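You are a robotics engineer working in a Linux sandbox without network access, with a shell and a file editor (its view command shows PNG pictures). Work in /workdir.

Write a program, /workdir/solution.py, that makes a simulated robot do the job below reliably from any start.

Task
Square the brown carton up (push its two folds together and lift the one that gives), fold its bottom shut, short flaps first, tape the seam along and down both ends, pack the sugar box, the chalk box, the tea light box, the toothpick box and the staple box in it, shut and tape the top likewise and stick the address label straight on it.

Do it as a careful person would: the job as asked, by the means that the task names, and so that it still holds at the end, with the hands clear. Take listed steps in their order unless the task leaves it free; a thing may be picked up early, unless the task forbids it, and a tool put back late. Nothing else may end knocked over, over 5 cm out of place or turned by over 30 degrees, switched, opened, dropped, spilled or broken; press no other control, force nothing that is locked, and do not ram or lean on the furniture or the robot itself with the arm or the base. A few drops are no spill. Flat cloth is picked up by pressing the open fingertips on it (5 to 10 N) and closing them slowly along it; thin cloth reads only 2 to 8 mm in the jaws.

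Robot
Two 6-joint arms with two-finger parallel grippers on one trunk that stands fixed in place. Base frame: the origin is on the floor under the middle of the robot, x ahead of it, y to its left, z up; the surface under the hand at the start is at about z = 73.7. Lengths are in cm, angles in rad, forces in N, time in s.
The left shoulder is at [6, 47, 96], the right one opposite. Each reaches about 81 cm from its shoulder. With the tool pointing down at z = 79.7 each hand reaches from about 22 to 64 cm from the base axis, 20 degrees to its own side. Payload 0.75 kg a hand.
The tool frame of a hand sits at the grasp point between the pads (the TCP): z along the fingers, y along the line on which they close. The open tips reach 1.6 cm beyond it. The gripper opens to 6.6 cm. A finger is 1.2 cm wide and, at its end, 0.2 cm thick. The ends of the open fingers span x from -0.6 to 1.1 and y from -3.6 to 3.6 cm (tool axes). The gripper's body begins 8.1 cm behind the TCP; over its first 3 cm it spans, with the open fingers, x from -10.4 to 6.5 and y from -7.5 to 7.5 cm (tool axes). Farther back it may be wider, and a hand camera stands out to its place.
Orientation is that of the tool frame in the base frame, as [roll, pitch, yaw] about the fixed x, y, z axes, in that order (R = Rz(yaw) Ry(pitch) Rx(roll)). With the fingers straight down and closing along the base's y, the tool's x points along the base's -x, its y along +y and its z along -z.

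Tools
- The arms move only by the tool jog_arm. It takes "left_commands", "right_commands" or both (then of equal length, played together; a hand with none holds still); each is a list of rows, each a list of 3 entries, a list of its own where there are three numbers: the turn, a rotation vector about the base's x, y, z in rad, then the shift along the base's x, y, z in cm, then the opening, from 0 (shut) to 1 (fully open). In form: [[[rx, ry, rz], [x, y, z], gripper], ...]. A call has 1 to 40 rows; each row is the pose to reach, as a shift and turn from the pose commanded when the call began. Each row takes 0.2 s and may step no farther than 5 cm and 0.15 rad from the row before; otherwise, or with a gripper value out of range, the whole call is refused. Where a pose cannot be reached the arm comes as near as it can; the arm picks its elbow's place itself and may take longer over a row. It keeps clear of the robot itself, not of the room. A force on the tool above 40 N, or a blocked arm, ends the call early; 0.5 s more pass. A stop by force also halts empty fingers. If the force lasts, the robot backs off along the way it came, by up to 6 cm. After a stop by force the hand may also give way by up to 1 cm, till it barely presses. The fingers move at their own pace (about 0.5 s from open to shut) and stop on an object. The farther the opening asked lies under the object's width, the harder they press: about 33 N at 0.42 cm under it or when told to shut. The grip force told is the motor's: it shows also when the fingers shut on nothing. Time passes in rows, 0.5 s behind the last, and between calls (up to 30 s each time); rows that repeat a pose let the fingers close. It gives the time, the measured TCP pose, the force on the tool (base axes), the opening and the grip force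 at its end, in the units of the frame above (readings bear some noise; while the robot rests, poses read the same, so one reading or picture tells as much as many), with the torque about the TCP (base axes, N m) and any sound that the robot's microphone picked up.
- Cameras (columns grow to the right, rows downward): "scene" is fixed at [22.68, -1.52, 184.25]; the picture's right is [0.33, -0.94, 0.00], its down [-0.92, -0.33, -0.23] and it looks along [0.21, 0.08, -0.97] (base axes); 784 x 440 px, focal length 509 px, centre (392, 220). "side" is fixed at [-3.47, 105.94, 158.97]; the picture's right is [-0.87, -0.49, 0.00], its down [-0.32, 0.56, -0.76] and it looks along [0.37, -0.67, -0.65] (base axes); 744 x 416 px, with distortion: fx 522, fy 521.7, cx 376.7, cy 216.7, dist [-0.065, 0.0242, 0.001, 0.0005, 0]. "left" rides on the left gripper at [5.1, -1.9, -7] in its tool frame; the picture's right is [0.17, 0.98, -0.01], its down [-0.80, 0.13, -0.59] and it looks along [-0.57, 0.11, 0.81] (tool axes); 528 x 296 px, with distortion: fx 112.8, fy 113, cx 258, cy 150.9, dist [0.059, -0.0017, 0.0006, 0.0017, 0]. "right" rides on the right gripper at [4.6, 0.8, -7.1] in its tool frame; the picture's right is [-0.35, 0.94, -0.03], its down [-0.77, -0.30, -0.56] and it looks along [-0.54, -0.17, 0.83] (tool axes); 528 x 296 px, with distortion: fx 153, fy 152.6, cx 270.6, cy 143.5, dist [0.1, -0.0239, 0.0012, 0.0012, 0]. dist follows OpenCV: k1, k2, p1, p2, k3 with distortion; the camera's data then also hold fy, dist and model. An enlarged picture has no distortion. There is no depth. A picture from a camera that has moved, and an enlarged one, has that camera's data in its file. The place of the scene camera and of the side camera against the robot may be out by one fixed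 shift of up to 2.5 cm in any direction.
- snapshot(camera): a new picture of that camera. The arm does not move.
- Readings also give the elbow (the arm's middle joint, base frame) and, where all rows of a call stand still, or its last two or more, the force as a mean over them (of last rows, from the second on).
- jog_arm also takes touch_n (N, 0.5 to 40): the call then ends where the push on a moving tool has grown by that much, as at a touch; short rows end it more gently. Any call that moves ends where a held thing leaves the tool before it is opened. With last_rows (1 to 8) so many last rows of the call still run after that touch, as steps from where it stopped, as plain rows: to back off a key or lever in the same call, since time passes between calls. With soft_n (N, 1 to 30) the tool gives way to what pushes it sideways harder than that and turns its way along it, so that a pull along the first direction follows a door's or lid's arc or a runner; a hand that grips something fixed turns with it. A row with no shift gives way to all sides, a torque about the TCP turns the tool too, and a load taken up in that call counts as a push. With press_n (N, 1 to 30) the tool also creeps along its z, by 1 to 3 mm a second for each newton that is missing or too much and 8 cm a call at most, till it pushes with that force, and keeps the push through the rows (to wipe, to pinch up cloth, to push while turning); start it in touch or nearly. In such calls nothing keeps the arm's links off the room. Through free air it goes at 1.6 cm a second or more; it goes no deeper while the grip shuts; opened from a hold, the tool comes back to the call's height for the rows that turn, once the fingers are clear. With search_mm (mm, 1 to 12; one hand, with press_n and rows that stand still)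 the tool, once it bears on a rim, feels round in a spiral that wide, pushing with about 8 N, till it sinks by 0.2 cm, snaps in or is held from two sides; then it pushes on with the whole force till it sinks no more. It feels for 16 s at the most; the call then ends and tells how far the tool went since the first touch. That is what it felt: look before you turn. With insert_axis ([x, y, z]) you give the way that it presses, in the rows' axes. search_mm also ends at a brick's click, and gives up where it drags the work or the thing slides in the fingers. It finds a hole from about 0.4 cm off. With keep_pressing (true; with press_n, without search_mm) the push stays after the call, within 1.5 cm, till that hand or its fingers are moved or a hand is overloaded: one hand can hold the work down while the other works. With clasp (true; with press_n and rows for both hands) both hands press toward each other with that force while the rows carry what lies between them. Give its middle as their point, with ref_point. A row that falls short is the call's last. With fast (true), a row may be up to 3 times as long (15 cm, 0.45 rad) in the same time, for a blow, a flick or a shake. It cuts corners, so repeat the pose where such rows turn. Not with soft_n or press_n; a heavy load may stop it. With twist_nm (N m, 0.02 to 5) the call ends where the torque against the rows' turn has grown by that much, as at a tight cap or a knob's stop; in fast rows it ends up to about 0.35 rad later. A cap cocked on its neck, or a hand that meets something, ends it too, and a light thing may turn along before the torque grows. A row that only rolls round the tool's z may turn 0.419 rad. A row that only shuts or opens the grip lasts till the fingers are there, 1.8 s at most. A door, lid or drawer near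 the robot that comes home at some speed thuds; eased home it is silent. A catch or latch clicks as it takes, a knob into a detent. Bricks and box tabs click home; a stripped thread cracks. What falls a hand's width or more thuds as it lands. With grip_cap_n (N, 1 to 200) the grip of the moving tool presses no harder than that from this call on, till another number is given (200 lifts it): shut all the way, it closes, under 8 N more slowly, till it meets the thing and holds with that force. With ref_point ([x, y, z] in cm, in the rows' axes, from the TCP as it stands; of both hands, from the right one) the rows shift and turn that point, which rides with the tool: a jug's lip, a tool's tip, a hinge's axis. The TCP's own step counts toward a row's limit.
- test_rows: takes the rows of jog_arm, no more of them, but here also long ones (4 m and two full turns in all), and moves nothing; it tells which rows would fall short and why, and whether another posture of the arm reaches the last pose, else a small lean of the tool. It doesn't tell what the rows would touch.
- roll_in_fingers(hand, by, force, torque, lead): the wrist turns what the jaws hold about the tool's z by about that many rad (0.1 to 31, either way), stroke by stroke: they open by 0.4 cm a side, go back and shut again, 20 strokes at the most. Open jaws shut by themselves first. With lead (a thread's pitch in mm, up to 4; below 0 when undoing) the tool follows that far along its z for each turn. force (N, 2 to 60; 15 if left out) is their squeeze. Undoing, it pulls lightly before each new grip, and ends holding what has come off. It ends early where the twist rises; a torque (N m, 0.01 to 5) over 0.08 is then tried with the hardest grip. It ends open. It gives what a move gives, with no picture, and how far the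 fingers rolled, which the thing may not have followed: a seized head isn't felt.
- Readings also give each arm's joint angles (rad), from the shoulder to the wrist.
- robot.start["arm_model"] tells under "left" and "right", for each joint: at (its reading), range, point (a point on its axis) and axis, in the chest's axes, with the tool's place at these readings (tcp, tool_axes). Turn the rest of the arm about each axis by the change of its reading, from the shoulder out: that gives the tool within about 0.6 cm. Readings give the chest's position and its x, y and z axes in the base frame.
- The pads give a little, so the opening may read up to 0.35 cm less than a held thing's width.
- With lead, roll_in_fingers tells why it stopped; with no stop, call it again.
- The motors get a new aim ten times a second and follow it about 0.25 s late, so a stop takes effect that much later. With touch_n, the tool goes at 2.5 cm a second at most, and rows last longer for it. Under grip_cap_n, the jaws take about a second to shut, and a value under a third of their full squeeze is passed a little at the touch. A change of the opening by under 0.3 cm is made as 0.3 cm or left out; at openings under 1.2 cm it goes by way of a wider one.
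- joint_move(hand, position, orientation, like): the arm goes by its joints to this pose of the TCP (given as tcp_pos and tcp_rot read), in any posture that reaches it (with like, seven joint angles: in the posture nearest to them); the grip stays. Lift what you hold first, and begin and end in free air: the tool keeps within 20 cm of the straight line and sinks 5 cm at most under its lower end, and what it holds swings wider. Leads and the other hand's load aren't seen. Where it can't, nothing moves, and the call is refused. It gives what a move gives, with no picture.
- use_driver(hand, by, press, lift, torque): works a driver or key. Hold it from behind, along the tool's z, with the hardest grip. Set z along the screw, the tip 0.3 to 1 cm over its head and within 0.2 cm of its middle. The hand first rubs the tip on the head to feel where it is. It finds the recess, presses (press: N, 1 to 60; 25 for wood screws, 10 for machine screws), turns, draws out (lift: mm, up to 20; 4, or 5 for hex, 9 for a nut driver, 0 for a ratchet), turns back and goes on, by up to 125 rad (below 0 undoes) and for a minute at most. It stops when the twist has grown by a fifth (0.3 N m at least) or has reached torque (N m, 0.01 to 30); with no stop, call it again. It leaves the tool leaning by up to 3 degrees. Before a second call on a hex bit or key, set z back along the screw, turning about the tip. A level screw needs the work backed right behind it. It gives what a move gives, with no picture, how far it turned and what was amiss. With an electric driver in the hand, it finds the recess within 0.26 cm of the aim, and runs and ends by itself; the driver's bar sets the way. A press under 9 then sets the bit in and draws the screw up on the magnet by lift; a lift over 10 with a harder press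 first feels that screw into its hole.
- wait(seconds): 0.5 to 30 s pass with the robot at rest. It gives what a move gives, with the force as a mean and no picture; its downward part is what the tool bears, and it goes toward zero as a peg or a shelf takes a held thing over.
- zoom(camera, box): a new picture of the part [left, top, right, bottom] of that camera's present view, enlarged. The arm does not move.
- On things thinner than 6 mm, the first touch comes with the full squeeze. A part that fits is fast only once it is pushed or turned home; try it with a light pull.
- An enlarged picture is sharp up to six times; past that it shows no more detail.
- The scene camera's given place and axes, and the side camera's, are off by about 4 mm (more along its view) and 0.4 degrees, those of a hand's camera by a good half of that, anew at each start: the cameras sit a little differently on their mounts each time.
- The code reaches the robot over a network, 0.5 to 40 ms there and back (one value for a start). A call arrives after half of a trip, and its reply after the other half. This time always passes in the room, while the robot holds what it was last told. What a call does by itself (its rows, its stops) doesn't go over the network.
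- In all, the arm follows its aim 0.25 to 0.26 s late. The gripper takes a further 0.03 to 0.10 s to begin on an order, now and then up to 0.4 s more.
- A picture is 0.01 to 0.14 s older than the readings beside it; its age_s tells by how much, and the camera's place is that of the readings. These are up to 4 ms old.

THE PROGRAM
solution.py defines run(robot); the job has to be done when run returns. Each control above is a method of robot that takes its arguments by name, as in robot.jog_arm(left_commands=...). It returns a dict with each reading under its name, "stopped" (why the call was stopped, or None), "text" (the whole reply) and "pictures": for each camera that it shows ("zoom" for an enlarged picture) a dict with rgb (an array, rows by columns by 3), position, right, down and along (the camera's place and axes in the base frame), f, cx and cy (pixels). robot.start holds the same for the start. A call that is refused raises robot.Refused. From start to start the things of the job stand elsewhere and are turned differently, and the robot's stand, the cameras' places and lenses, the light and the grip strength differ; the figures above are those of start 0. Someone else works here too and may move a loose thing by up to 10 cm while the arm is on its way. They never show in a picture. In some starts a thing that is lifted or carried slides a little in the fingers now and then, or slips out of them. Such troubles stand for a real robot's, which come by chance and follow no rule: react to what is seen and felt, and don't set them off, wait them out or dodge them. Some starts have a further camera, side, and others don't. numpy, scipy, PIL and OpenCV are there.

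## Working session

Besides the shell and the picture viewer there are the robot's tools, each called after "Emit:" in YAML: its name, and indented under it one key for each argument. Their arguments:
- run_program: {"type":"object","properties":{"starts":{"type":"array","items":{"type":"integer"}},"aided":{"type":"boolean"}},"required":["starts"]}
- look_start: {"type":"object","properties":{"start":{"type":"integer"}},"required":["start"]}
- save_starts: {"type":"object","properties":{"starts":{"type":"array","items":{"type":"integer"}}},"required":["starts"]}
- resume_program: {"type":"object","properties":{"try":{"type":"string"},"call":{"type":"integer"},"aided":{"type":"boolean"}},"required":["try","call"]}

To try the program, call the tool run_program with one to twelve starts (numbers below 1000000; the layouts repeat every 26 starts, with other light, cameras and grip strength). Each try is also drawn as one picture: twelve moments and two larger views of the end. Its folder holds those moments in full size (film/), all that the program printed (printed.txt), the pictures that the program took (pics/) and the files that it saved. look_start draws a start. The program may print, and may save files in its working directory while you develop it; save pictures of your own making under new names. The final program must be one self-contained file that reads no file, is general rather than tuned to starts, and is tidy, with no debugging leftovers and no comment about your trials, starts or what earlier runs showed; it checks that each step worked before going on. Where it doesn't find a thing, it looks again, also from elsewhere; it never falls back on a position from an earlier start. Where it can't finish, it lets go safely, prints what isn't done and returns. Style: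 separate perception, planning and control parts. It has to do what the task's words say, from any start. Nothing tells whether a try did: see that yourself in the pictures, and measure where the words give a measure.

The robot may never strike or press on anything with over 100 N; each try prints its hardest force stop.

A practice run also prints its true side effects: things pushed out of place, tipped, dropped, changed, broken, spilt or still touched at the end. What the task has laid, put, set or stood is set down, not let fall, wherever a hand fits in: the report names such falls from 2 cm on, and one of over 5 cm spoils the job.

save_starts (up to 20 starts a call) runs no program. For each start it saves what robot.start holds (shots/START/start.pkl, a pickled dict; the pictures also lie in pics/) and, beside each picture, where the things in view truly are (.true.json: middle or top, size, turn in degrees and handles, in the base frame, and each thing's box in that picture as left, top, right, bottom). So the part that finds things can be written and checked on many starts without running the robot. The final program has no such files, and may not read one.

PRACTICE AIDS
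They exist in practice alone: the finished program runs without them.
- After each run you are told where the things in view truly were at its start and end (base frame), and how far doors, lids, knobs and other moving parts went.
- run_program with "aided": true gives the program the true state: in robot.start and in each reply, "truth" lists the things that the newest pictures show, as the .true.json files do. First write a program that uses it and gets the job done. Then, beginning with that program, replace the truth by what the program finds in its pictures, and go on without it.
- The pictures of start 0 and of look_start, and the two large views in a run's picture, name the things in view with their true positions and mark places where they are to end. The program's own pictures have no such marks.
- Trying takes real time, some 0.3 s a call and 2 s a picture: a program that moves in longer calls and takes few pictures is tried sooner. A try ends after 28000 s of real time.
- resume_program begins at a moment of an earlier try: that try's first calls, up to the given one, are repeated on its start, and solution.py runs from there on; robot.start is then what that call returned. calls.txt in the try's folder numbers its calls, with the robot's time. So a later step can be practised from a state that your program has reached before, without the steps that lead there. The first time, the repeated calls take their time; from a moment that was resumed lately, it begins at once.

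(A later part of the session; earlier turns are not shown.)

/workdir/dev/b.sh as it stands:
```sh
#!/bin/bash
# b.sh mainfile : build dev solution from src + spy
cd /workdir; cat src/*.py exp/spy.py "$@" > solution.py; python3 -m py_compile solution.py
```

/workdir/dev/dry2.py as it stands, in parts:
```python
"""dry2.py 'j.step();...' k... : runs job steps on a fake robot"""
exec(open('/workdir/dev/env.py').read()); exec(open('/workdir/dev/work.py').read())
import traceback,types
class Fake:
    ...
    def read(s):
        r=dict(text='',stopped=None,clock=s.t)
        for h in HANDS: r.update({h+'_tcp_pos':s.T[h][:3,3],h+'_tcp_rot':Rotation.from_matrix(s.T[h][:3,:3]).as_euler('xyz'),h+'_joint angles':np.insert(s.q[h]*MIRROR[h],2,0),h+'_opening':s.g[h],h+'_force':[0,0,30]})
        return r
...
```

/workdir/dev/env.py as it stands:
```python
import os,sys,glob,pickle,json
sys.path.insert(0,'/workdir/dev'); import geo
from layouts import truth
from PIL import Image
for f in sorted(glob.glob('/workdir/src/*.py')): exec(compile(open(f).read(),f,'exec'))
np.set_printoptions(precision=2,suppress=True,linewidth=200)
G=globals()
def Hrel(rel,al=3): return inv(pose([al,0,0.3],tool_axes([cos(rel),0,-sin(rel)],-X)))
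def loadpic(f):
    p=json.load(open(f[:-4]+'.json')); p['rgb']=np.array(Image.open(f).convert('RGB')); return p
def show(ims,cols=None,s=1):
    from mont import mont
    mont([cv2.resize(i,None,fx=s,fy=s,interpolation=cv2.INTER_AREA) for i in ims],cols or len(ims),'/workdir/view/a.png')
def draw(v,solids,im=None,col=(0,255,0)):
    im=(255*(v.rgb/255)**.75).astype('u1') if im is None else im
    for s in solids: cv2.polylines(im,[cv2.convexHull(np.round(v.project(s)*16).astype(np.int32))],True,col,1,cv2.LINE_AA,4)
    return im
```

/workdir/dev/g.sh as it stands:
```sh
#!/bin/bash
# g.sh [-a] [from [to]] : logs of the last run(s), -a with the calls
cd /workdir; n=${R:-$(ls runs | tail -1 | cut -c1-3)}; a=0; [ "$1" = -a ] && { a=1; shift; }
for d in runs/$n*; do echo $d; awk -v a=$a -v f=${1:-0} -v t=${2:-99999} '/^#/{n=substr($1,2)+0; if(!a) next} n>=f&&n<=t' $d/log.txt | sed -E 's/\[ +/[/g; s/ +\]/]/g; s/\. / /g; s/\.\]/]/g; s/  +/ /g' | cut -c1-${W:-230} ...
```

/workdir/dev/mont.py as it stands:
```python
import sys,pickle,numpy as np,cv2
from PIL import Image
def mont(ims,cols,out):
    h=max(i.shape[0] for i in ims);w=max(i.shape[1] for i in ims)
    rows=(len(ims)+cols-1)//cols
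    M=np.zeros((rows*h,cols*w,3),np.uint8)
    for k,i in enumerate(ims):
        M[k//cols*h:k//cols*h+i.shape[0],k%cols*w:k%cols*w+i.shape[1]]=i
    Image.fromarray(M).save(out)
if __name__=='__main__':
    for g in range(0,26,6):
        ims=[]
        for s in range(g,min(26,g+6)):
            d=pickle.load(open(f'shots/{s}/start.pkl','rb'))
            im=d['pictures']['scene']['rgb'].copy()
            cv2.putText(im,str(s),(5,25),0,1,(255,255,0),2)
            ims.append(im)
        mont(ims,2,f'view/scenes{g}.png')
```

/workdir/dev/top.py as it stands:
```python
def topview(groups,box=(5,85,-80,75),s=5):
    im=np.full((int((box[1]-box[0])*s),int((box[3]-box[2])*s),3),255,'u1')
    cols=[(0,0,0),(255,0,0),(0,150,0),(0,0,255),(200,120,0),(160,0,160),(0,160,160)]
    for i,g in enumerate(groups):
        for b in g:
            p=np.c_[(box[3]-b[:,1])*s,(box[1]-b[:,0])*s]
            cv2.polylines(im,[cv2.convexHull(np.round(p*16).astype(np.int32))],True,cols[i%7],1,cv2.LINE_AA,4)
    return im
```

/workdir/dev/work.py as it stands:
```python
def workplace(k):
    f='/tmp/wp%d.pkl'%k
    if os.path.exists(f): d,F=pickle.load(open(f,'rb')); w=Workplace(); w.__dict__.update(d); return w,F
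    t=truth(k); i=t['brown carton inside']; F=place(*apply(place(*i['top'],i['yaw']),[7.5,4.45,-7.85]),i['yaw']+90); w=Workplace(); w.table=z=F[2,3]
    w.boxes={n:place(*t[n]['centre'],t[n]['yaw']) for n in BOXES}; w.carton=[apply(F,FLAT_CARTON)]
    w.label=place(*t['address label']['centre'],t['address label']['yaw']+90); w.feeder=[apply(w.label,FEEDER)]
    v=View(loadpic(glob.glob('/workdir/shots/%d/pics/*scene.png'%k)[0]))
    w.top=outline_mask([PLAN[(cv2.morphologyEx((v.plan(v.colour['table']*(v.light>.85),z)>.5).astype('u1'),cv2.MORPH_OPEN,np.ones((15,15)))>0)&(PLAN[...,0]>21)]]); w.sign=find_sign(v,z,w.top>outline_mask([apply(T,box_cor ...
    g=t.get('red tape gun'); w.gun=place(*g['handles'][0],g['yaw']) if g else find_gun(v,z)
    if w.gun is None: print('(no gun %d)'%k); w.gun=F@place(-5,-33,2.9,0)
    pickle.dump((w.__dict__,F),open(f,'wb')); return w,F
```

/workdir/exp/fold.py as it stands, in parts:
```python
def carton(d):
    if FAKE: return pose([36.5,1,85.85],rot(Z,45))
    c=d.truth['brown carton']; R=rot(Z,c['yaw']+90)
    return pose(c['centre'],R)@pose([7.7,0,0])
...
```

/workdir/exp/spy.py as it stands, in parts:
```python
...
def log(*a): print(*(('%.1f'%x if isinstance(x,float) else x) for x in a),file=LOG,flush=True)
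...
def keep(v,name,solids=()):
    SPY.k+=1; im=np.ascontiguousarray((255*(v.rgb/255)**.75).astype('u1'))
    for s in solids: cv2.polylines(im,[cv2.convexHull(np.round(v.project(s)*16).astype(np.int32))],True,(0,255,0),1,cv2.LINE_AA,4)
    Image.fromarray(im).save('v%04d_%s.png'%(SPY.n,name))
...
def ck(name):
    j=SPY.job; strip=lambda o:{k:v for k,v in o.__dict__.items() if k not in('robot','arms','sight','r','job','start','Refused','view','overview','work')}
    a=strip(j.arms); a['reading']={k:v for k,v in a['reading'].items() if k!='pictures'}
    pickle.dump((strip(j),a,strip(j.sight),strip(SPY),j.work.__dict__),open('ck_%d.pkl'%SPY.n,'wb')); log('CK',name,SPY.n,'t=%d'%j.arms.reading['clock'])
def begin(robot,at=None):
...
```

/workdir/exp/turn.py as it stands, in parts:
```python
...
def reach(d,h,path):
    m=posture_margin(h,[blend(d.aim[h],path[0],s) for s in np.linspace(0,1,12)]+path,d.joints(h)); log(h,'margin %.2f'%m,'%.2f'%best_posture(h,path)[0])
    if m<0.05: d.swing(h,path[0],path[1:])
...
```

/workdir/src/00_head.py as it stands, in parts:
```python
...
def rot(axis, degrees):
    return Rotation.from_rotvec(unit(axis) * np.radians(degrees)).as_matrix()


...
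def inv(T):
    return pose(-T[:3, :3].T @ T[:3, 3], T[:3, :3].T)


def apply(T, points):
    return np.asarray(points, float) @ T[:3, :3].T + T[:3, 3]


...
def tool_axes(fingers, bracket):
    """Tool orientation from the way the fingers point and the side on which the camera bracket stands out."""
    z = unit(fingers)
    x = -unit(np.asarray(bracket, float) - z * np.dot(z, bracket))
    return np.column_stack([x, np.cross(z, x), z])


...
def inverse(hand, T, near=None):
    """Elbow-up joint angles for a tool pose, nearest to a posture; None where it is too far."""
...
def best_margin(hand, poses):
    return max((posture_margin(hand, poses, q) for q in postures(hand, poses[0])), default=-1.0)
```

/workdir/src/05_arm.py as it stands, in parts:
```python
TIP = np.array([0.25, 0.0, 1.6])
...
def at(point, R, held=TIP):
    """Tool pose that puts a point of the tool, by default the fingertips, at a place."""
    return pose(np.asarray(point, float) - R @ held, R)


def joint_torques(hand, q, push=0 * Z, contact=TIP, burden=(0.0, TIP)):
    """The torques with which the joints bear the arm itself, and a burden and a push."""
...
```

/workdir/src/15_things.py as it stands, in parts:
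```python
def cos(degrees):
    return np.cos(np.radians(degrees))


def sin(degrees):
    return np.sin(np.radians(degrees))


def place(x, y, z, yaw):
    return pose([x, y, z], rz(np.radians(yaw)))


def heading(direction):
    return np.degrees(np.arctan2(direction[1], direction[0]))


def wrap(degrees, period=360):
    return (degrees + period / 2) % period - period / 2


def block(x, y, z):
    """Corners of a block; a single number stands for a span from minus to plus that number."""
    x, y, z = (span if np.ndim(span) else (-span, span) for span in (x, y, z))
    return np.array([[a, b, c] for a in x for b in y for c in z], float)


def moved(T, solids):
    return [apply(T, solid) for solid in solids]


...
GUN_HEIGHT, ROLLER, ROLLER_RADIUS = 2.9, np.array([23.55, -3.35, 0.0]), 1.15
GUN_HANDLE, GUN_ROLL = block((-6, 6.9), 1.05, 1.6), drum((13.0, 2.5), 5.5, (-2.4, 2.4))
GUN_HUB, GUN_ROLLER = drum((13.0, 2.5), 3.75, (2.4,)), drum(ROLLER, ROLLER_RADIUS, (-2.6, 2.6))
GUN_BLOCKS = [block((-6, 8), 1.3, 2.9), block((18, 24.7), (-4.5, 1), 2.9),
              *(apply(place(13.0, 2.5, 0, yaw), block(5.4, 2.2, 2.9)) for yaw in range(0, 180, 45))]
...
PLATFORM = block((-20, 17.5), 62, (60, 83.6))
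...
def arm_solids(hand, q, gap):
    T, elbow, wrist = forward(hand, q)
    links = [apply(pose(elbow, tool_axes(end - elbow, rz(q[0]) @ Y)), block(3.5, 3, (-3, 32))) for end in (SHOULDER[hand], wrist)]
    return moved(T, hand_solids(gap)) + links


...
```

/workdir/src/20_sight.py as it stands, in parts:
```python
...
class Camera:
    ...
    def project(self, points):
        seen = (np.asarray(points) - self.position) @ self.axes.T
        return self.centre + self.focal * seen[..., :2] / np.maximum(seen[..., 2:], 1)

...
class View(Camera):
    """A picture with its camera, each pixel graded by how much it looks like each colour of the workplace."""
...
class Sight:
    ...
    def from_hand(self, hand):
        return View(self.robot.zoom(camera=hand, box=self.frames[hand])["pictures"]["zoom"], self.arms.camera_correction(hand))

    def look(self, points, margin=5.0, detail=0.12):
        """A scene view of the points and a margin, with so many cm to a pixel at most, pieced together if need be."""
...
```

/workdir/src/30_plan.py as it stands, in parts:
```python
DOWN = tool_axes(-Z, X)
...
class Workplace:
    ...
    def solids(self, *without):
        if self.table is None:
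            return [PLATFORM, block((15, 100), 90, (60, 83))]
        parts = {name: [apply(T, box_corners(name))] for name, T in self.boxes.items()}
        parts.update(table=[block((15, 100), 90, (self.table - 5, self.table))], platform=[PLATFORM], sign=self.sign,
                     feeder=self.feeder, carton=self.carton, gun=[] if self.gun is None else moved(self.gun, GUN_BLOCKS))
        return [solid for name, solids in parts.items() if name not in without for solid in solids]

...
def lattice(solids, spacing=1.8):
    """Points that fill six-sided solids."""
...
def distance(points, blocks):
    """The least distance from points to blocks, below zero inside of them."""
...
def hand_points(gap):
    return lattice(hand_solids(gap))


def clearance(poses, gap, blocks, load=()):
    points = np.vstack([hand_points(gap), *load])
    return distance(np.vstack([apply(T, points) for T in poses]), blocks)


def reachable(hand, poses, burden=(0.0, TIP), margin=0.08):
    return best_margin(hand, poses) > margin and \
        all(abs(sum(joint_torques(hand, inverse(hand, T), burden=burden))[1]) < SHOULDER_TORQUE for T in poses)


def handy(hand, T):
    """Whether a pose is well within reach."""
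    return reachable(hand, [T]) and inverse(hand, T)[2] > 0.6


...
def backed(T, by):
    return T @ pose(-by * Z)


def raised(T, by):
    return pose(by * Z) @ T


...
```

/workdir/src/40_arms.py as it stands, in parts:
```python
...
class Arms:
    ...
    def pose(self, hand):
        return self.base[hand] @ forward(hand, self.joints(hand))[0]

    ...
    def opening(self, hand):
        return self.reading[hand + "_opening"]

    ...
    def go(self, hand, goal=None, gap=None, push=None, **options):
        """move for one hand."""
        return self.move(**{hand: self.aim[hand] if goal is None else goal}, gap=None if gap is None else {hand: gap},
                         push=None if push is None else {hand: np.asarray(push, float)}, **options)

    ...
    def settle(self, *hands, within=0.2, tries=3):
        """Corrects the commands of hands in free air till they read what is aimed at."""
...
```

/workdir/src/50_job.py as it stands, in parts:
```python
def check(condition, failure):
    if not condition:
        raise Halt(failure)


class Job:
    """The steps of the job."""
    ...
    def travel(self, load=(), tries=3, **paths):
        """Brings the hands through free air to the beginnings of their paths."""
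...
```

Emit:
resume_program:
  try: "079_start18"
  call: 98
  aided: true

```text
start 18: the program ran to its end; ended at 254 s after 36 calls; force stops 0; side effects: none; picture: runs/084_start18/film.png
truly, at the start (base frame, cm): brown carton middle [46.1, 15.1, 74.1], turned -104.0 degrees; sugar box middle [58.1, 31.8, 75.7], turned 43.0 degrees; brown carton inside top [41.8, 16.2, 81.8], turned -104.0 degrees; chalk box middle [65.6, 15.1, 75.0], turned 61.0 degrees; tea light box middle [50.9, 48.5, 75.6], turned -110.0 degrees; toothpick box middle [45.1, 36.9, 75.6], turned 15.0 degrees; staple box middle [64.5, 41.4, 75.2], turned -37.0 degrees; address label middle [41.4, -36.5, 81.4], turned -104.0 degrees; brown carton back bottom flap middle [33.9, 2.7, 75.0], turned to 0.0 degrees (shut 90.0, open 0.0); brown carton back wall middle [42.5, 0.5, 75.0], turned to 178.0 degrees (shut 90.0, open 0.0); red tape gun middle [38.6, -18.1, 76.8], turned 13.0 degrees; brown carton front bottom flap middle [37.5, 17.2, 74.1], turned to 0.0 degrees (shut 90.0, open 0.0); brown carton back top flap middle [51.1, -1.6, 75.0], turned to 0.0 degrees (shut 90.0, open 0.0); brown carton left bottom flap middle [38.6, 20.1, 74.7], turned to 0.0 degrees (shut 90.0, open 0.0); brown carton left wall middle [46.9, 18.0, 74.7], turned to 2.0 degrees (shut 90.0, open 0.0); brown carton front top flap middle [54.8, 12.9, 74.1], turned to 0.0 degrees (shut 90.0, open 0.0)
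truly, at the end (base frame, cm): brown carton middle [43.1, 2.0, 74.1], turned -104.0 degrees; sugar box middle [57.5, 57.1, 75.7], turned -19.0 degrees; brown carton inside top [38.8, 3.1, 81.8], turned -104.0 degrees; chalk box middle [65.6, 15.1, 75.0], turned 61.0 degrees; tea light box middle [50.9, 48.5, 75.6], turned -110.0 degrees; toothpick box middle [41.3, 36.7, 75.6], turned 74.0 degrees; staple box middle [64.5, 41.4, 75.2], turned -37.0 degrees; address label middle [41.4, -36.5, 81.4], turned -104.0 degrees
truly, parts that move: brown carton back bottom flap turns from 90 (shut) to 0 (open) degrees: 0 at the start, 0 to 0 on the way, 0 at the end; brown carton back wall turns from 90 (shut) to 0 (open) degrees: 178 at the start, 45 to 178 on the way, 88.3 at the end; brown carton front bottom flap turns from 90 (shut) to 0 (open) degrees: 0 at the start, 0 to 0 on the way, 0 at the end; brown carton back top flap turns from 90 (shut) to 0 (open) degrees: 0 at the start, 0 to 0 on the way, 0 at the end; brown carton left bottom flap turns from 90 (shut) to 0 (open) degrees: 0 at the start, 0 to 0 on the way, 0 at the end; brown carton left wall turns from 90 (shut) to 0 (open) degrees: 2 at the start, 2 to 135 on the way, 91.7 at the end; brown carton front top flap turns from 90 (shut) to 0 (open) degrees: 0 at the start, 0 to 0 on the way, 0 at the end; brown carton left top flap turns from 90 (shut) to 0 (open) degrees: 0 at the start, 0 to 0 on the way, 0 at the end
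```

```bash
cd /workdir && dev/g.sh -a | grep -v '^#.* lw2 C\[46.1 15.1' | cut -c1-190 | head -32
```

```text
runs/084_start18
#109 l [48.9 25.2 74] e [0.5 0.6 0.2] F [2 2 1] o 0.0 r [41.4 -6.6 75.8] e [0.4 -0.7 -0.1] F [-1 -4 -1] o 6.6 | lw2 C[46.2 15 74.1] -105 0
#110 l [48.8 25.2 74.1] e [-0.1 -0.1 0.1] F [-3 5 1] o 0.0 r [41.2 -6.7 75.7] e [-0.2 -0.1 -0.1] F [5 2 -2] o 6.6 | lw2 C[46.1 14.9 74.2] -105 0
#111 l [48.8 24.9 74.3] e [-0.1 -0.4 0.3] F [3 20 0] o 0.0 r [40.8 -6.7 76.2] e [-0.5 -0.1 -0.4] F [0 -15 -4] o 6.6 | lw4 C[46 14.7 74.3] -105 1
#112 l [48.8 25 74.3] e [-0.1 -0.2 0.3] F [0 19 1] o 0.0 r [41.3 -6.5 78] e [-0.1 -0.2 -0.4] F [-4 -19 -2] o 6.6 | lw12 C[46.1 14.8 74.2] -105 1
#113 l [48.9 25 74.3] e [0 -0.2 0.3] F [-2 17 1] o 0.0 r [41.9 -5.7 81.1] e [0.3 -0.1 0.2] F [-4 -15 2] o 6.6 | lw24 C[46.3 14.8 74.3] -104 1
#114 l [49.1 25.1 74.3] e [0.2 -0.1 0.3] F [-2 6 0] o 0.0 r [42.1 -4.9 82.8] e [0.3 -0.2 -0] F [0 -5 -2] o 6.6 | lw30 C[46.4 14.8 74.1] -105 0
#115 l [48.7 23.3 74.3] e [0.2 -0 0.1] F [-2 6 0] o 0.0 r [41.6 -5.5 85.1] e [-0.1 -0.2 -0.1] F [4 1 -1] o 6.6 | lw38 C[45.9 13 74.3] -105 1
#116 l [47.7 20.4 74.3] e [0 0 0.1] F [-4 4 1] o 0.0 r [41.5 -5.6 88.1] e [-0.1 -0.1 -0] F [5 2 0] o 6.6 | lw55 C[44.9 10.1 74.2] -105 0
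#117 l [46.8 17 74] e [-0.1 -0.1 -0.2] F [-5 5 1] o 0.0 r [41.6 -5.1 90.4] e [-0.1 -0.1 -0.1] F [4 2 2] o 6.6 | lw72 C[43.9 6.7 74.1] -105 0
#118 l [45.8 13.4 74.2] e [-0.2 -0.1 -0] F [-5 4 2] o 0.0 r [42 -4.1 91.1] e [0 -0.1 -0] F [-5 -6 0] o 6.6 | lw92 C[43 3.1 74.2] -105 0
#119 r [41.8 -4.1 91.1] e [-0.1 -0 -0] F [-1 -3 4] o 6.6 | lw92 C[42.9 3 74.2] -105 1
#120 r [41.8 -3.9 91] e [-0.1 0.1 0.2] F [1 -1 6] o 6.6 | lw92 C[42.9 3 74.2] -105 1
#121 r [41.9 -3.9 91.1] e [-0.1 0.2 0.4] F [1 -1 8] o 6.6 | lw93 C[42.9 3 74.2] -105 1
#122 r [41.9 -3.8 91.1] e [-0 0.3 0.6] F [1 0 11] o 6.6 | lw93 C[42.9 3 74.2] -105 1
#123 l [43.4 4 90.3] e [-0.1 -0.2 0.1] F [0 -1 1] o 0.0 | lw92 C[42.9 3 74.1] -105 0
#124 l [43.3 4.1 89.7] e [-0.1 -0.2 -0] F [1 -1 2] o 0.0 | lw92 C[42.9 3 74.1] -105 0
#125 l [43.4 4 89.7] e [0 -0.2 0.3] F [1 -1 5] o 0.0 | lw92 C[42.9 3 74.1] -105 0
#126 l [43.3 4 89.6] e [-0.1 -0.2 0.5] F [0 0 8] o 0.0 | lw92 C[42.9 3 74.1] -105 0
#127 l [43.4 3.9 89.6] e [-0 -0.3 0.7] F [-2 1 8] o 0.0 | lw92 C[42.9 3 74.1] -105 0
#128 l [43.4 3.9 89.6] e [-0 -0.3 0.8] F [0 2 12] o 0.0 | lw92 C[42.9 3 74.1] -105 0
#129 l [43.3 3.6 89.6] e [-0.2 -0.6 0.9] F [-1 -2 9] o 0.0 r [41.1 -7.2 95.8] e [-0.1 -0.1 0.2] F [5 4 0] o 6.6 | lw91 C[42.9 3 74.1] -105 0
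#130 l [46 14 85.2] e [0.1 -0.3 0.6] F [2 0 10] o 0.0 | lw135 C[43.1 3.1 74.2] -105 0
#131 | lw135 C[43.2 3.1 74.2] -105 1
#132 l [43.3 4.1 91.8] e [-0 0.1 0] F [0 0 -3] o 0.0 | lw92 C[43.1 2 74.1] -104 0
#133 l [9.9 76.2 106.1] e [-0.1 0.2 0.1] F [1 1 2] o 0.0 r [9.9 -76 105.8] e [-0.1 -0 -0.2] F [1 -5 2] o 6.6 | C[43.1 2 74.1] -104 0
 fit#134 [0.2 -2.2] -0 [2] | 
CK square 134 t=253
```

```bash
cd /workdir; cat > dev/dry_more.py <<'E'
_pf=Job.push_folds
Job.push_folds=lambda s,st,steps:(_pf(s,st,steps),-steps[-1][0])[1]
E
grep -n -A12 "def hold_pose" exp/fold.py; sed -n '/def prong/,$p' exp/turn.py; for f in 25 28 30; do echo "## e$f"; cat exp/e$f.py; done; ls exp
```

```text
48:def hold_pose(up=0,y=7.5,le=45,az=-22): return at([0,y,5.25+up],rot(Z,az)@tool_axes([0,-sn(le),-cs(le)],-Z),[-0.6,0,1.6])
49-def hold_flaps(d,K):
50-    P=lambda up:K@hold_pose(up)
51-    reach(d,'left',[P(9),P(0)])
52-    d.go('left',P(9),gap=6.6); d.go('left',P(2),speed=5,push=-8*Z); d.state()
53-    d.go('left',P(-0.4),speed=3,push=-18*Z); d.state('held')
54-def side_hold(up=0): return at([5.8,-1,5.3+up],tool_axes([-sn(42),0,-cs(42)],-Z),[-0.6,0,1.6])
def prong(h,C,x,z,out=0,back=20):
    s=SIDE[h]; return C@at([x,s*(11.1+out),z],rot(Y,-back)@rot(X,-s*30)@tool_axes(-Z,X))
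def clasp_push(C,f): return both(lambda h:-SIDE[h]*f*C[:3,1])
def lay_down(d,K,table,F=3.5):
    C0=pose([*K[:2,3],table],K[:3,:3]); C1=pose([42,0,table])
    for h in HANDS: by_joints(d,h,prong(h,C0,-5,24,3))
    d.move(**both(lambda h:prong(h,C0,-5,11,2.5)),gap=both(lambda h:0),speed=10); d.settle(*HANDS)
    d.move(**both(lambda h:prong(h,C0,-5,11,-0.4)),push=clasp_push(C0,F),speed=3); d.state()
    d.move(**both(lambda h:[prong(h,C0,x,z,-0.4) for x,z in ((-4,14),(-2,17),(-2,19))]),speed=4); d.state(); d.see('t',K[:3,3],50,('side',),True)
    d.move(**both(lambda h:[prong(h,blend(C0,C1,s),-2*(1-s),19,-0.4) for s in (.25,.5,.75,1)]),push=clasp_push(C1,F),speed=6)
    d.move(**both(lambda h:prong(h,C1,0,12.9,-0.4)),speed=4); d.state()
    d.move(**both(lambda h:prong(h,C1,0,12.9,3)),push=clasp_push(C1,0),speed=4); d.see('t',K[:3,3],50,('side',))
## e25
def main(robot):
    d=Dev(robot,('043',69)); K=carton(d)
    pick_gun(d); d.ck('gun')
    hold_flaps(d,K)
    W=lambda *a:K@gun_at(*a)@inv(d.v['H'])
    d.go('right',[W([0,-20,3],5),W([0,-14,1],5)],speed=8); d.see('pre',K[:3,3]+[5,-5,10],45,('right','side','scene')); gun_in_hand(d); d.ck('pre')
    if FAKE:
        for p,l in (([0,-12,1],5),([0,-12,6.6],5),([0,-6,6.6],20)): d.go('right',W(p,l)); print(d.joints('right'))
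## e28
def main(robot):
    d=Dev(robot,('054',130)); t=Taper(d); V=dict(cams=('side',),n='t',y=8); K=t.K; d.v['at']=(-1,6.4,14)
    t.step([(-0.5,8,8)])
    d.shift('left',5*Z,push=0*Z,speed=5); d.shift('left',14*K[:3,1]+4*Z)
    d.swing('left',K@pusher(18,12),[K@pusher(11,-1)])
    d.go('left',[K@pusher(13,-1),K@pusher(11,-1)],speed=8)
    S=pose(K[:3,:3]@[3,-15,0])
    d.move(S@d.aim['left'],S@d.aim['right'],speed=5); d.state('slid')
    K=t.K=S@K if FAKE else carton(d)
    d.go('left',[K@pusher(13,0),K@pusher(13,8)]); d.go('left',[K@hold2(3),K@hold2(1)],gap=0); d.go('left',K@hold2(-0.3),push=-15*Z,speed=4); bear(d,'left',15)
    t.step([(-0.5,7.4,10)],keep=True); d.ck('held')
    t.step([(-0.5,6.4,10)],(0,-7)); t.step([(10.3,6.4,10)],(0,-7))
    t.step([(11,7.6,14),(14,7,60),(13.6,5,80),(13.6,2.5,84)],**V); d.ck('side')
    for i in range(9):
        d.go('right',pose(SHOULDER['right'],rz(-0.9/65))@pose(-SHOULDER['right'])@d.aim['right']); t.look()
        if 'rip' in d.reading['text'] or FAKE: break
    t.look(**V); d.ck('stuck')
    d.shift('right',-1.5*Z,speed=3); t.look(**V); d.ck('down')
## e30
def main(robot):
    d=Dev(robot,('059',160)); t=Taper(d); V=dict(cams=('side',),n='t',y=8)
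    if FAKE: t.K=pose([46.2,-7.7,85.8],rot(Z,48))
    K=t.K; d.v['at']=(12.5,2,98)
    t.step([(14,3,95),(14,1,80)])
    for l in (60,48,38): t.step([(14,1,l)])
    d.v['skew']=0
    t.step([(17,2,38),(16,10,20),(10,11,0)],**V)
    d.shift('left',4*Z,push=0*Z,speed=5); d.shift('left',[-5,20,8]); d.ck('cut')
    put_gun(d); d.ck('put')
    lay_down(d,K,73.2); d.ck('lying')
e1.py
e10.py
e11.py
e12.py
e13.py
e14.py
e15.py
e16.py
e17.py
e18.py
e19.py
e2.py
e20.py
e21.py
e22.py
e23.py
e24.py
e25.py
e26.py
e27.py
e28.py
e29.py
e3.py
e30.py
e31.py
e4.py
e5.py
e6.py
e7.py
e8.py
e9.py
fold.py
gun.py
lib0.py
lib1.py
m1.py
m2.py
m3.py
spy.py
sq.py
turn.py
```

```bash
cd /workdir && cat > /tmp/t.py <<'E'
exec(open('/workdir/dev/env.py').read()); exec(open('/workdir/dev/work.py').read())
def gun_grip(angle, along=4.3): return pose([along,0,0.2], tool_axes([cos(angle),0,-sin(angle)], -X))
def rolling(y,z,lean,skew=0): return at([0,y,z], rot(Y, skew)@rot(X,-lean)@np.column_stack([-Z,-Y,-X]), ROLLER)
GP=lattice([GUN_HANDLE]+GUN_BLOCKS[2:])
def rate(K,G,H,blocks):
    T=K@G@H; q=inverse('right',T)
    if q is None: return -9,99,-1
    pts=np.vstack([apply(T,hand_points(2.1)),apply(K@G,GP),lattice(arm_solids('right',q,2)[-1:],3)])
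    return distance(pts,blocks),abs(sum(joint_torques('right',q,burden=(3.,apply(inv(H),[12,1,0]))))[1]),best_margin('right',[T])
if __name__=='__main__':
  for tz in (73.0,):
    B=[PLATFORM,block((15,100),90,(tz-5,tz))]
    for foot in (5.45,12.65):
      for rel in (90,105,118):
        H=gun_grip(rel); out=[]
        for psi in (25,35,45,55):
            best=[]
            for x,y in product(range(38,56,2),range(-18,2,2)):
                for sk in (0,12,20):
                    K=place(x,y,tz+foot,psi); r=np.array([rate(K,rolling(*p,sk),H,B) for p in ((11.8,0.8,87),(14,4,87))])
                    if r[:,0].min()>0.7 and r[:,1].max()<11.2 and r[:,2].min()>0.05: best.append((round(np.hypot(x-36,y-.5)),x,y,sk)); break
            out.append((psi,min(best) if best else None))
        print(foot,rel,out,'start',np.round(rate(place(36,.5,tz+foot,45),rolling(-12.2,2.3,-68),H,B),1))
E
python3 /tmp/t.py; cat > /tmp/u.py <<'E'
exec(open('/workdir/dev/env.py').read()); exec(open('/workdir/dev/work.py').read()); exec(open('/workdir/dev/top.py').read())
ims=[]
for k in range(26):
    w,F=workplace(k); im=topview([w.solids('table','gun','carton'),moved(w.gun,GUN_BLOCKS),[apply(place(36,.5,0,45),block(7.9,10.9,1))],[apply(place(48,-9,0,40),block(7.9,10.9,1))]],(12,82,-75,70),1.6); cv2.putText(im,str(k),(3,12),0,.45,(0,0,0)); ims.append(im)
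show(ims,5)
E
python3 /tmp/u.py
```

```text
5.45 90 [(25, (20, 44, -18, 20)), (35, (19, 48, -14, 20)), (45, (19, 52, -10, 20)), (55, (19, 54, -6, 20))] start [0.4 9.5 0.4]
5.45 105 [(25, (18, 42, -16, 20)), (35, (16, 46, -12, 20)), (45, (16, 50, -8, 20)), (55, (19, 54, -6, 20))] start [0.4 9.5 0.3]
5.45 118 [(25, (16, 42, -14, 20)), (35, (14, 46, -10, 20)), (45, (14, 48, -6, 20)), (55, (19, 54, -6, 20))] start [0.4 9.5 0.3]
12.65 90 [(25, (17, 38, -16, 12)), (35, (13, 38, -12, 12)), (45, (7, 38, -6, 12)), (55, (2, 38, 0, 12))] start [7.6 9.2 0.6]
12.65 105 [(25, (15, 38, -14, 12)), (35, (9, 38, -8, 12)), (45, (5, 38, -4, 12)), (55, (2, 38, 0, 12))] start [7.6 9.2 0.6]
12.65 118 [(25, (13, 38, -12, 12)), (35, (9, 38, -8, 12)), (45, (3, 38, -2, 12)), (55, (2, 38, 0, 12))] start [7.6 9.3 0.5]
```

View /workdir/view/a.png

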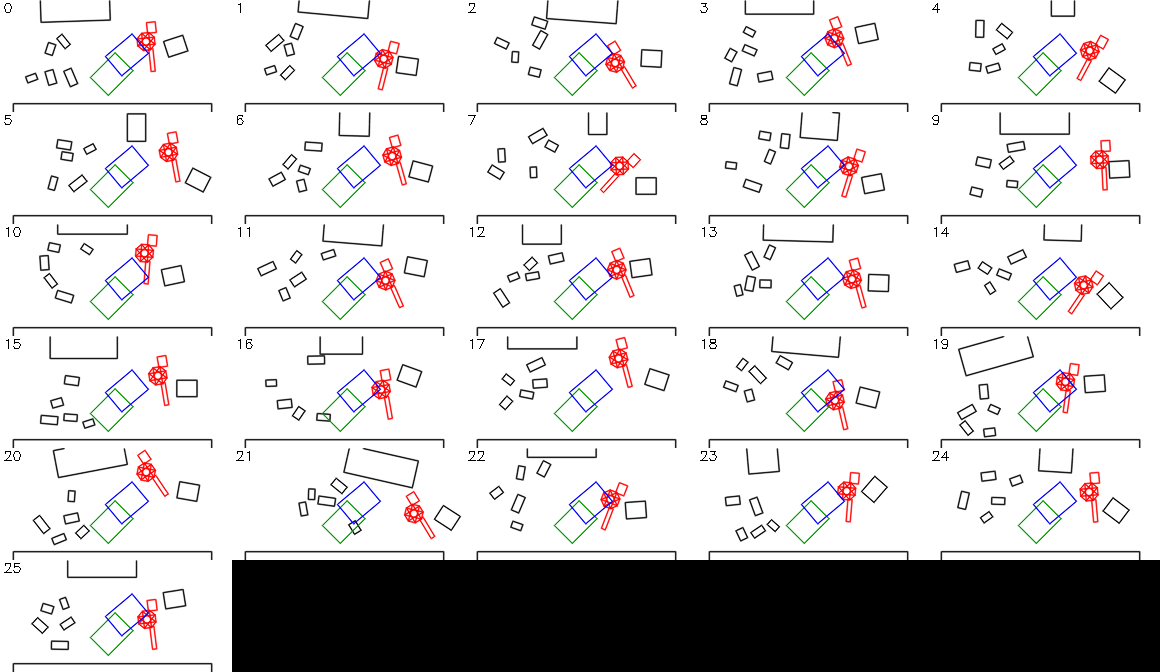

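```bash
cd /workdir
cat > src/32_plan_tape.py <<'E'


GUN_GRIP, GUN_WEIGHT, GUN_BALANCE = np.array([4.3, 0.0, -0.4]), 3.0, np.array([12.0, 1.0, 0.0])
TAPING_ANGLE = 115


def gun_grip(angle, yaw=0):
    """The tool's pose in the gun's frame, with the fingers at an angle to the way from the handle to the roller."""
    return pose(GUN_GRIP, rot(Z, yaw) @ tool_axes([cos(angle), 0, -sin(angle)], -X))


def gun_lift(gun):
    """The right hand's path from the handle of the lying gun up to where the gun hangs free; None if it is out of reach."""
    for angle, yaw in product((80, 60), (0, 6, -6, 12, -12)):
        path = [raised(gun @ gun_grip(tilt, yaw), up) for tilt, up in ((angle, 0), (60, 12), (60, 26))]
        if reachable("right", path, (GUN_WEIGHT / 2, TIP)) and handy("right", path[0]):
            return path
    return None


def aloft(bearing, pitch):
    """The right hand high over the table, pitched up from pointing down toward its bracket's bearing."""
    return pose([42, -32, 108 + pitch / 20], rot(Z, bearing) @ rot(Y, -pitch) @ DOWN)


def rolling(y, z, lean, skew=0):
    """The gun in the carton's frame, its roller over the seam and its handle leaning toward +y."""
    return at([0, y, z], rot(Y, skew) @ rot(X, -lean) @ np.column_stack([-Z, -Y, -X]), ROLLER)
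E
cat >> src/50_job.py <<'E'

    def holds_gun(self):
        return 1.6 < self.arms.opening("right") < 2.6

    def take_gun(self):
        """Grips the tape gun's handle and lets the gun swing in the fingers till it hangs across them."""
        arms, work = self.arms, self.work
        path = gun_lift(work.gun)
        check(path, "the tape gun is out of reach")
        arms.gap["right"] = 6.0
        self.travel(right=[backed(path[0], 8), *path])
        arms.settle("right")
        arms.go("right", path[0], speed=6)
        arms.go("right", gap=0, hold=4, grip_cap_n=15)
        check(self.holds_gun(), "the tape gun's handle was missed")
        self.hold_gun(gun_grip(TAPING_ANGLE))
        work.gun = None
        arms.go("right", path[1:], speed=8)
        self.travel(right=[aloft(25, 20)])
        self.travel(right=[aloft(25, 90), aloft(25, 140)])
        arms.go("right", aloft(25, TAPING_ANGLE + 22), hold=3)
        arms.go("right", hold=2, grip_cap_n=200)

    def hold_gun(self, grip):
        """Notes the tool's pose in the frame of the gun that it holds."""
        self.gun_hold = grip
        self.arms.burden["right"], self.arms.contact["right"] = (GUN_WEIGHT, apply(inv(grip), GUN_BALANCE)), apply(inv(grip), ROLLER)
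E
cat >> exp/spy.py <<'E'
def true_gun():
    t=SPY.fresh.get('red tape gun'); j=SPY.job
    if t is None or 'handles' not in t: return None
    R0=(j.arms.pose('right')@inv(j.gun_hold))[:3,:3]
    def res(x):
        R=Rotation.from_rotvec(x[:3]).as_matrix()@R0; p=x[3:]; h=np.hypot(R[0,0],R[1,0])
        return np.r_[p-t['handles'][0],p+R@[9.35,1.75,0]-t['centre'],wrap(heading(R[:,0])-t['yaw'])*0.1*h*(h>0.4),0.1*(np.degrees(np.arccos(R[2,2]))-t['tilt']),0.7*(np.abs(R[2])@[30.7,12.5,5.8]-np.diff(t['foot_top_z'])),x[:3]*0.05]
    x=optimize.least_squares(res,np.r_[0,0,0,t['handles'][0]]).x
    return pose(x[3:],Rotation.from_rotvec(x[:3]).as_matrix()@R0)
def holdtext(H): return '%s rel%.0f tw%.0f ca%.0f'%(H[:3,3],np.degrees(np.arctan2(-H[2,2],H[0,2])),np.degrees(H[0,1]),np.degrees(H[2,1]))
def gunlog():
    G=true_gun(); j=SPY.job; c=SPY.fresh.get('brown carton')
    if G is None: return 'no gun'
    K=j.carton
    if c: K=min((place(*c['centre'],c['yaw']+90)@pose(7.7*X)@place(0,0,0,a) for a in(0,180)),key=lambda T:abs(wrap(heading(T[:3,0])-45))) if j.foot>7 else K
    Q=inv(K)@G
    return 'G%s R%s ln%.0f'%(holdtext(inv(G)@j.arms.pose('right')),apply(Q,ROLLER),np.degrees(np.arctan2(-Q[1,0],-Q[2,0])))
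E
cat > exp/m3.py <<'E'
def main(robot):
    j=begin(robot,('081',174)); A=j.arms
    j.take_gun(); log(gunlog(),A.reading['right_finger_force']); ck('gun')
    for i,p in enumerate(((-18,16,0),(-16,4,-68),(-14,16,10),(-14,18,85))):
        A.go('right',[j.carton@rolling(-18,16,p[2]/2)@j.gun_hold,j.carton@rolling(*p)@j.gun_hold],hold=2)
        G=A.pose('right')@inv(j.gun_hold); v=j.sight.look(moved(G,GUN_BLOCKS)); T=true_gun(); log(p,gunlog()); pickle.dump(T,open('G%04d.pkl'%SPY.n,'wb'))
        S=moved(G if T is None else T,[GUN_HANDLE,GUN_ROLL,GUN_ROLLER]); keep(v,'s',S); keep(j.sight.from_hand('right'),'h',S[:1])
E
python3 dev/dry2.py 'j.take_gun();print(np.round(j.arms.joints("right"),1),end="")' $(seq 0 25) 2>&1 | cut -c1-250|sort|head -30; dev/b.sh exp/m3.py
```

```text
[ 0.4  0.1  2.4 -0.  -1.8  0. ]0 10 calls 31s take_gun/r/j4=0.02
[ 0.4  0.1  2.4 -0.  -1.8  0. ]1 10 calls 30s take_gun/r/j4=0.02
[ 0.4  0.1  2.4 -0.  -1.8  0. ]10 11 calls 31s take_gun/r/j4=0.02
[ 0.4  0.1  2.4 -0.  -1.8  0. ]11 9 calls 30s take_gun/r/j4=0.02
[ 0.4  0.1  2.4 -0.  -1.8  0. ]12 9 calls 25s take_gun/r/hit=-0.1 take_gun/r/j4=0.02
[ 0.4  0.1  2.4 -0.  -1.8  0. ]13 9 calls 31s take_gun/r/hit=0.5 take_gun/r/j4=0.02
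[ 0.4  0.1  2.4 -0.  -1.8  0. ]14 9 calls 28s take_gun/r/j4=0.02
[ 0.4  0.1  2.4 -0.  -1.8  0. ]15 10 calls 31s take_gun/r/j4=0.02
[ 0.4  0.1  2.4 -0.  -1.8  0. ]16 10 calls 31s take_gun/r/j4=0.02
[ 0.4  0.1  2.4 -0.  -1.8  0. ]17 10 calls 27s take_gun/r/j4=0.02
[ 0.4  0.1  2.4 -0.  -1.8  0. ]18 9 calls 31s take_gun/r/j4=0.02
[ 0.4  0.1  2.4 -0.  -1.8  0. ]19 11 calls 31s take_gun/r/j4=0.02
[ 0.4  0.1  2.4 -0.  -1.8  0. ]2 8 calls 25s take_gun/r/j4=0.02
[ 0.4  0.1  2.4 -0.  -1.8  0. ]20 10 calls 27s take_gun/r/j4=0.02
[ 0.4  0.1  2.4 -0.  -1.8  0. ]21 8 calls 24s take_gun/r/j4=0.02
[ 0.4  0.1  2.4 -0.  -1.8  0. ]22 10 calls 29s take_gun/r/j4=0.02
[ 0.4  0.1  2.4 -0.  -1.8  0. ]23 10 calls 30s take_gun/r/j4=0.02
[ 0.4  0.1  2.4 -0.  -1.8  0. ]24 10 calls 31s take_gun/r/hit=0.6 take_gun/r/j4=0.02
[ 0.4  0.1  2.4 -0.  -1.8  0. ]25 9 calls 30s take_gun/r/j4=0.02
[ 0.4  0.1  2.4 -0.  -1.8  0. ]3 11 calls 32s take_gun/r/j4=0.02
[ 0.4  0.1  2.4 -0.  -1.8  0. ]4 10 calls 29s take_gun/r/j4=0.02
[ 0.4  0.1  2.4 -0.  -1.8  0. ]5 9 calls 25s take_gun/r/j4=0.02
[ 0.4  0.1  2.4 -0.  -1.8  0. ]6 10 calls 31s take_gun/r/hit=0.7 take_gun/r/j4=0.02
[ 0.4  0.1  2.4 -0.  -1.8  0. ]7 9 calls 27s take_gun/r/j4=0.02
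[ 0.4  0.1  2.4 -0.  -1.8  0. ]8 10 calls 30s take_gun/r/j4=0.02
[ 0.4  0.1  2.4 -0.  -1.8  0. ]9 9 calls 29s take_gun/r/hit=-1.4 take_gun/r/j4=0.02
```

```bash
cd /workdir && cat > /tmp/u.py <<'E'
exec(open('/workdir/dev/env.py').read()); exec(open('/workdir/dev/work.py').read())
ims=[]
for k in range(26):
    w,F=workplace(k); c=[round(clearance([w.gun@gun_grip(80)],g,w.feeder),1) for g in (6.0,4.4,2.1)]
    if c[0]<2: print(k,*c,end=' | ')
    if k in(9,12,1):
        v=View(loadpic(glob.glob('/workdir/shots/%d/pics/*scene.png'%k)[0])); u=v.project(apply(w.gun,[6,-4,0])).astype(int)
        p=loadpic(glob.glob('/workdir/shots/%d/pics/*scene.png'%k)[0]); a,b=u-55; p['rgb']=cv2.resize(p['rgb'][b:b+110,a:a+110],None,fx=3,fy=3,interpolation=cv2.INTER_CUBIC); p.update(f=p['f']*3,cx=(p['cx']-a)*3,cy=(p['cy']-b)*3)
        ims.append(draw(View(p,grey=v.grey),w.feeder+[apply(w.gun,GUN_HANDLE)]))
show(ims)
E
python3 /tmp/u.py
```

```text
6 0.6 1.0 1.9 | 9 -1.4 -0.7 0.1 | 12 -0.1 0.2 1.4 | 13 0.4 1.1 2.0 | 21 1.6 2.2 2.3 | 24 0.6 0.8 1.7 | 
```

View /workdir/view/a.png

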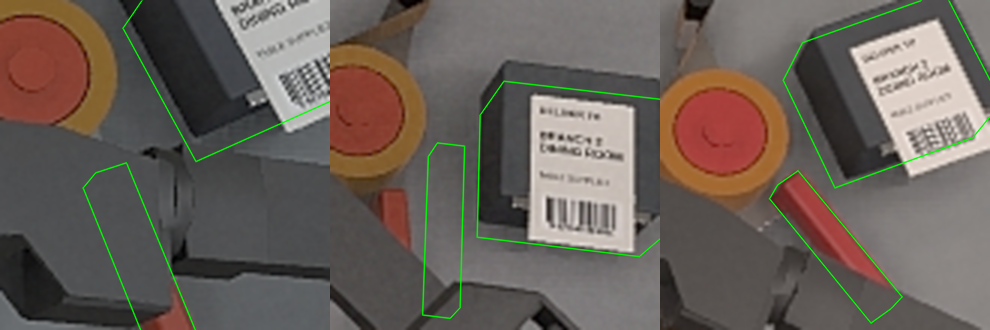

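```bash
cd /workdir && sed -i 's|108 + pitch / 20\]|106 + pitch / 9]|' src/32_plan_tape.py && sed -i 's|arms.gap\["right"\] = 6.0$|arms.gap["right"] = 4.8|' src/50_job.py && python3 dev/dry2.py 'j.take_gun();print(np.round(j.arms.joints("right"),1),end="")' 18 12 2>&1 | cut -c1-250; dev/b.sh exp/m3.py
```

```text
[ 0.4 -0.1  2.4 -0.  -1.6  0. ]18 9 calls 30s
[ 0.4 -0.1  2.4 -0.  -1.6  0. ]12 9 calls 26s take_gun/r/hit=0.4
```

Emit:
resume_program:
  try: "081_start18"
  call: 174
  aided: true

```text
start 18: the program ran to its end; ended at 420 s after 21 calls; force stops 0; side effects: tape gun is still touched; picture: runs/085_start18/film.png
truly, at the start (base frame, cm): brown carton middle [46.1, 15.1, 74.1], turned -104.0 degrees; sugar box middle [58.1, 31.8, 75.7], turned 43.0 degrees; brown carton inside top [41.8, 16.2, 81.8], turned -104.0 degrees; chalk box middle [65.6, 15.1, 75.0], turned 61.0 degrees; tea light box middle [50.9, 48.5, 75.6], turned -110.0 degrees; toothpick box middle [45.1, 36.9, 75.6], turned 15.0 degrees; staple box middle [64.5, 41.4, 75.2], turned -37.0 degrees; address label middle [41.4, -36.5, 81.4], turned -104.0 degrees; brown carton back bottom flap middle [33.9, 2.7, 75.0], turned to 0.0 degrees (shut 90.0, open 0.0); brown carton back wall middle [42.5, 0.5, 75.0], turned to 178.0 degrees (shut 90.0, open 0.0); red tape gun middle [38.6, -18.1, 76.8], turned 13.0 degrees; brown carton front bottom flap middle [37.5, 17.2, 74.1], turned to 0.0 degrees (shut 90.0, open 0.0); brown carton back top flap middle [51.1, -1.6, 75.0], turned to 0.0 degrees (shut 90.0, open 0.0); brown carton left bottom flap middle [38.6, 20.1, 74.7], turned to 0.0 degrees (shut 90.0, open 0.0); brown carton left wall middle [46.9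, 18.0, 74.7], turned to 2.0 degrees (shut 90.0, open 0.0); brown carton front top flap middle [54.8, 12.9, 74.1], turned to 0.0 degrees (shut 90.0, open 0.0)
truly, at the end (base frame, cm): brown carton middle [29.8, -4.5, 86.6], turned -46.0 degrees; sugar box middle [57.5, 57.1, 75.7], turned -19.0 degrees; brown carton inside top [35.3, 0.8, 91.0], turned -46.0 degrees; chalk box middle [65.6, 15.1, 75.0], turned 61.0 degrees; tea light box middle [50.9, 48.5, 75.6], turned -110.0 degrees; toothpick box middle [41.3, 36.7, 75.6], turned 74.0 degrees; staple box middle [64.5, 41.4, 75.2], turned -37.0 degrees; address label middle [41.4, -36.5, 81.4], turned -104.0 degrees; red tape gun middle [35.7, 1.8, 110.7], turned -30.0 degrees; brown carton front bottom flap middle [32.0, -2.4, 93.9], turned to 52.7 degrees (shut 90.0, open 0.0); brown carton back bottom flap middle [39.1, 3.5, 93.9], turned to 53.1 degrees (shut 90.0, open 0.0); brown carton left bottom flap middle [30.6, 5.4, 91.3], turned to 88.8 degrees (shut 90.0, open 0.0); brown carton left wall middle [28.1, 8.3, 86.6], turned to 87.5 degrees (shut 90.0, open 0.0); brown carton back wall middle [41.3, 5.7, 86.6], turned to 92.5 degrees (shut 90.0, open 0.0); brown carton left top flap middle [28.1, 8.3, 78.1], turned to -0.0 degrees (shut 90.0, open 0.0); brown carton front top flap middle [29.8, -4.5, 77.7], turned to 0.9 degrees (shut 90.0, open 0.0)
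truly, parts that move: brown carton back bottom flap turns from 90 (shut) to 0 (open) degrees: 0 at the start, -0.4 to 90.3 on the way, 53.1 at the end; brown carton back wall turns from 90 (shut) to 0 (open) degrees: 178 at the start, 45 to 178 on the way, 92.5 at the end; brown carton front bottom flap turns from 90 (shut) to 0 (open) degrees: 0 at the start, -1.3 to 89.6 on the way, 52.7 at the end; brown carton back top flap turns from 90 (shut) to 0 (open) degrees: 0 at the start, 0 to 1.6 on the way, 0.1 at the end; brown carton left bottom flap turns from 90 (shut) to 0 (open) degrees: 0 at the start, -12.5 to 131.7 on the way, 88.8 at the end; brown carton left wall turns from 90 (shut) to 0 (open) degrees: 2 at the start, 2 to 135 on the way, 87.5 at the end; brown carton front top flap turns from 90 (shut) to 0 (open) degrees: 0 at the start, -0.4 to 1.5 on the way, 0.9 at the end; brown carton left top flap turns from 90 (shut) to 0 (open) degrees: 0 at the start, 0 to 0 on the way, -0 at the end
```

```bash
cd /workdir && dev/g.sh; python3 dev/v.py c=4 s=0.6 'v*_s' 'v*_h'
```

```text
runs/085_start18
G[5.4 -0.2 -0.1] rel99 tw1 ca-0 R[-6.4 -28.5 20] ln12 32.3
CK gun 183 t=405
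(-18, 16, 0) G[5.4 -0.2 -0.2] rel98 tw1 ca-1 R[4.9 -18.2 17.5] ln-1
(-16, 4, -68) G[5.7 -0 -0] rel98 tw1 ca0 R[4.7 -18.3 4.3] ln-67
(-14, 16, 10) G[5.4 -0.1 -0.2] rel98 tw1 ca-0 R[4.6 -13.8 16.9] ln9
(-14, 18, 85) G[5.3 -0 -0.3] rel99 tw1 ca0 R[4.7 -12.5 17.4] ln83
/workdir/runs/085_start18 8
```

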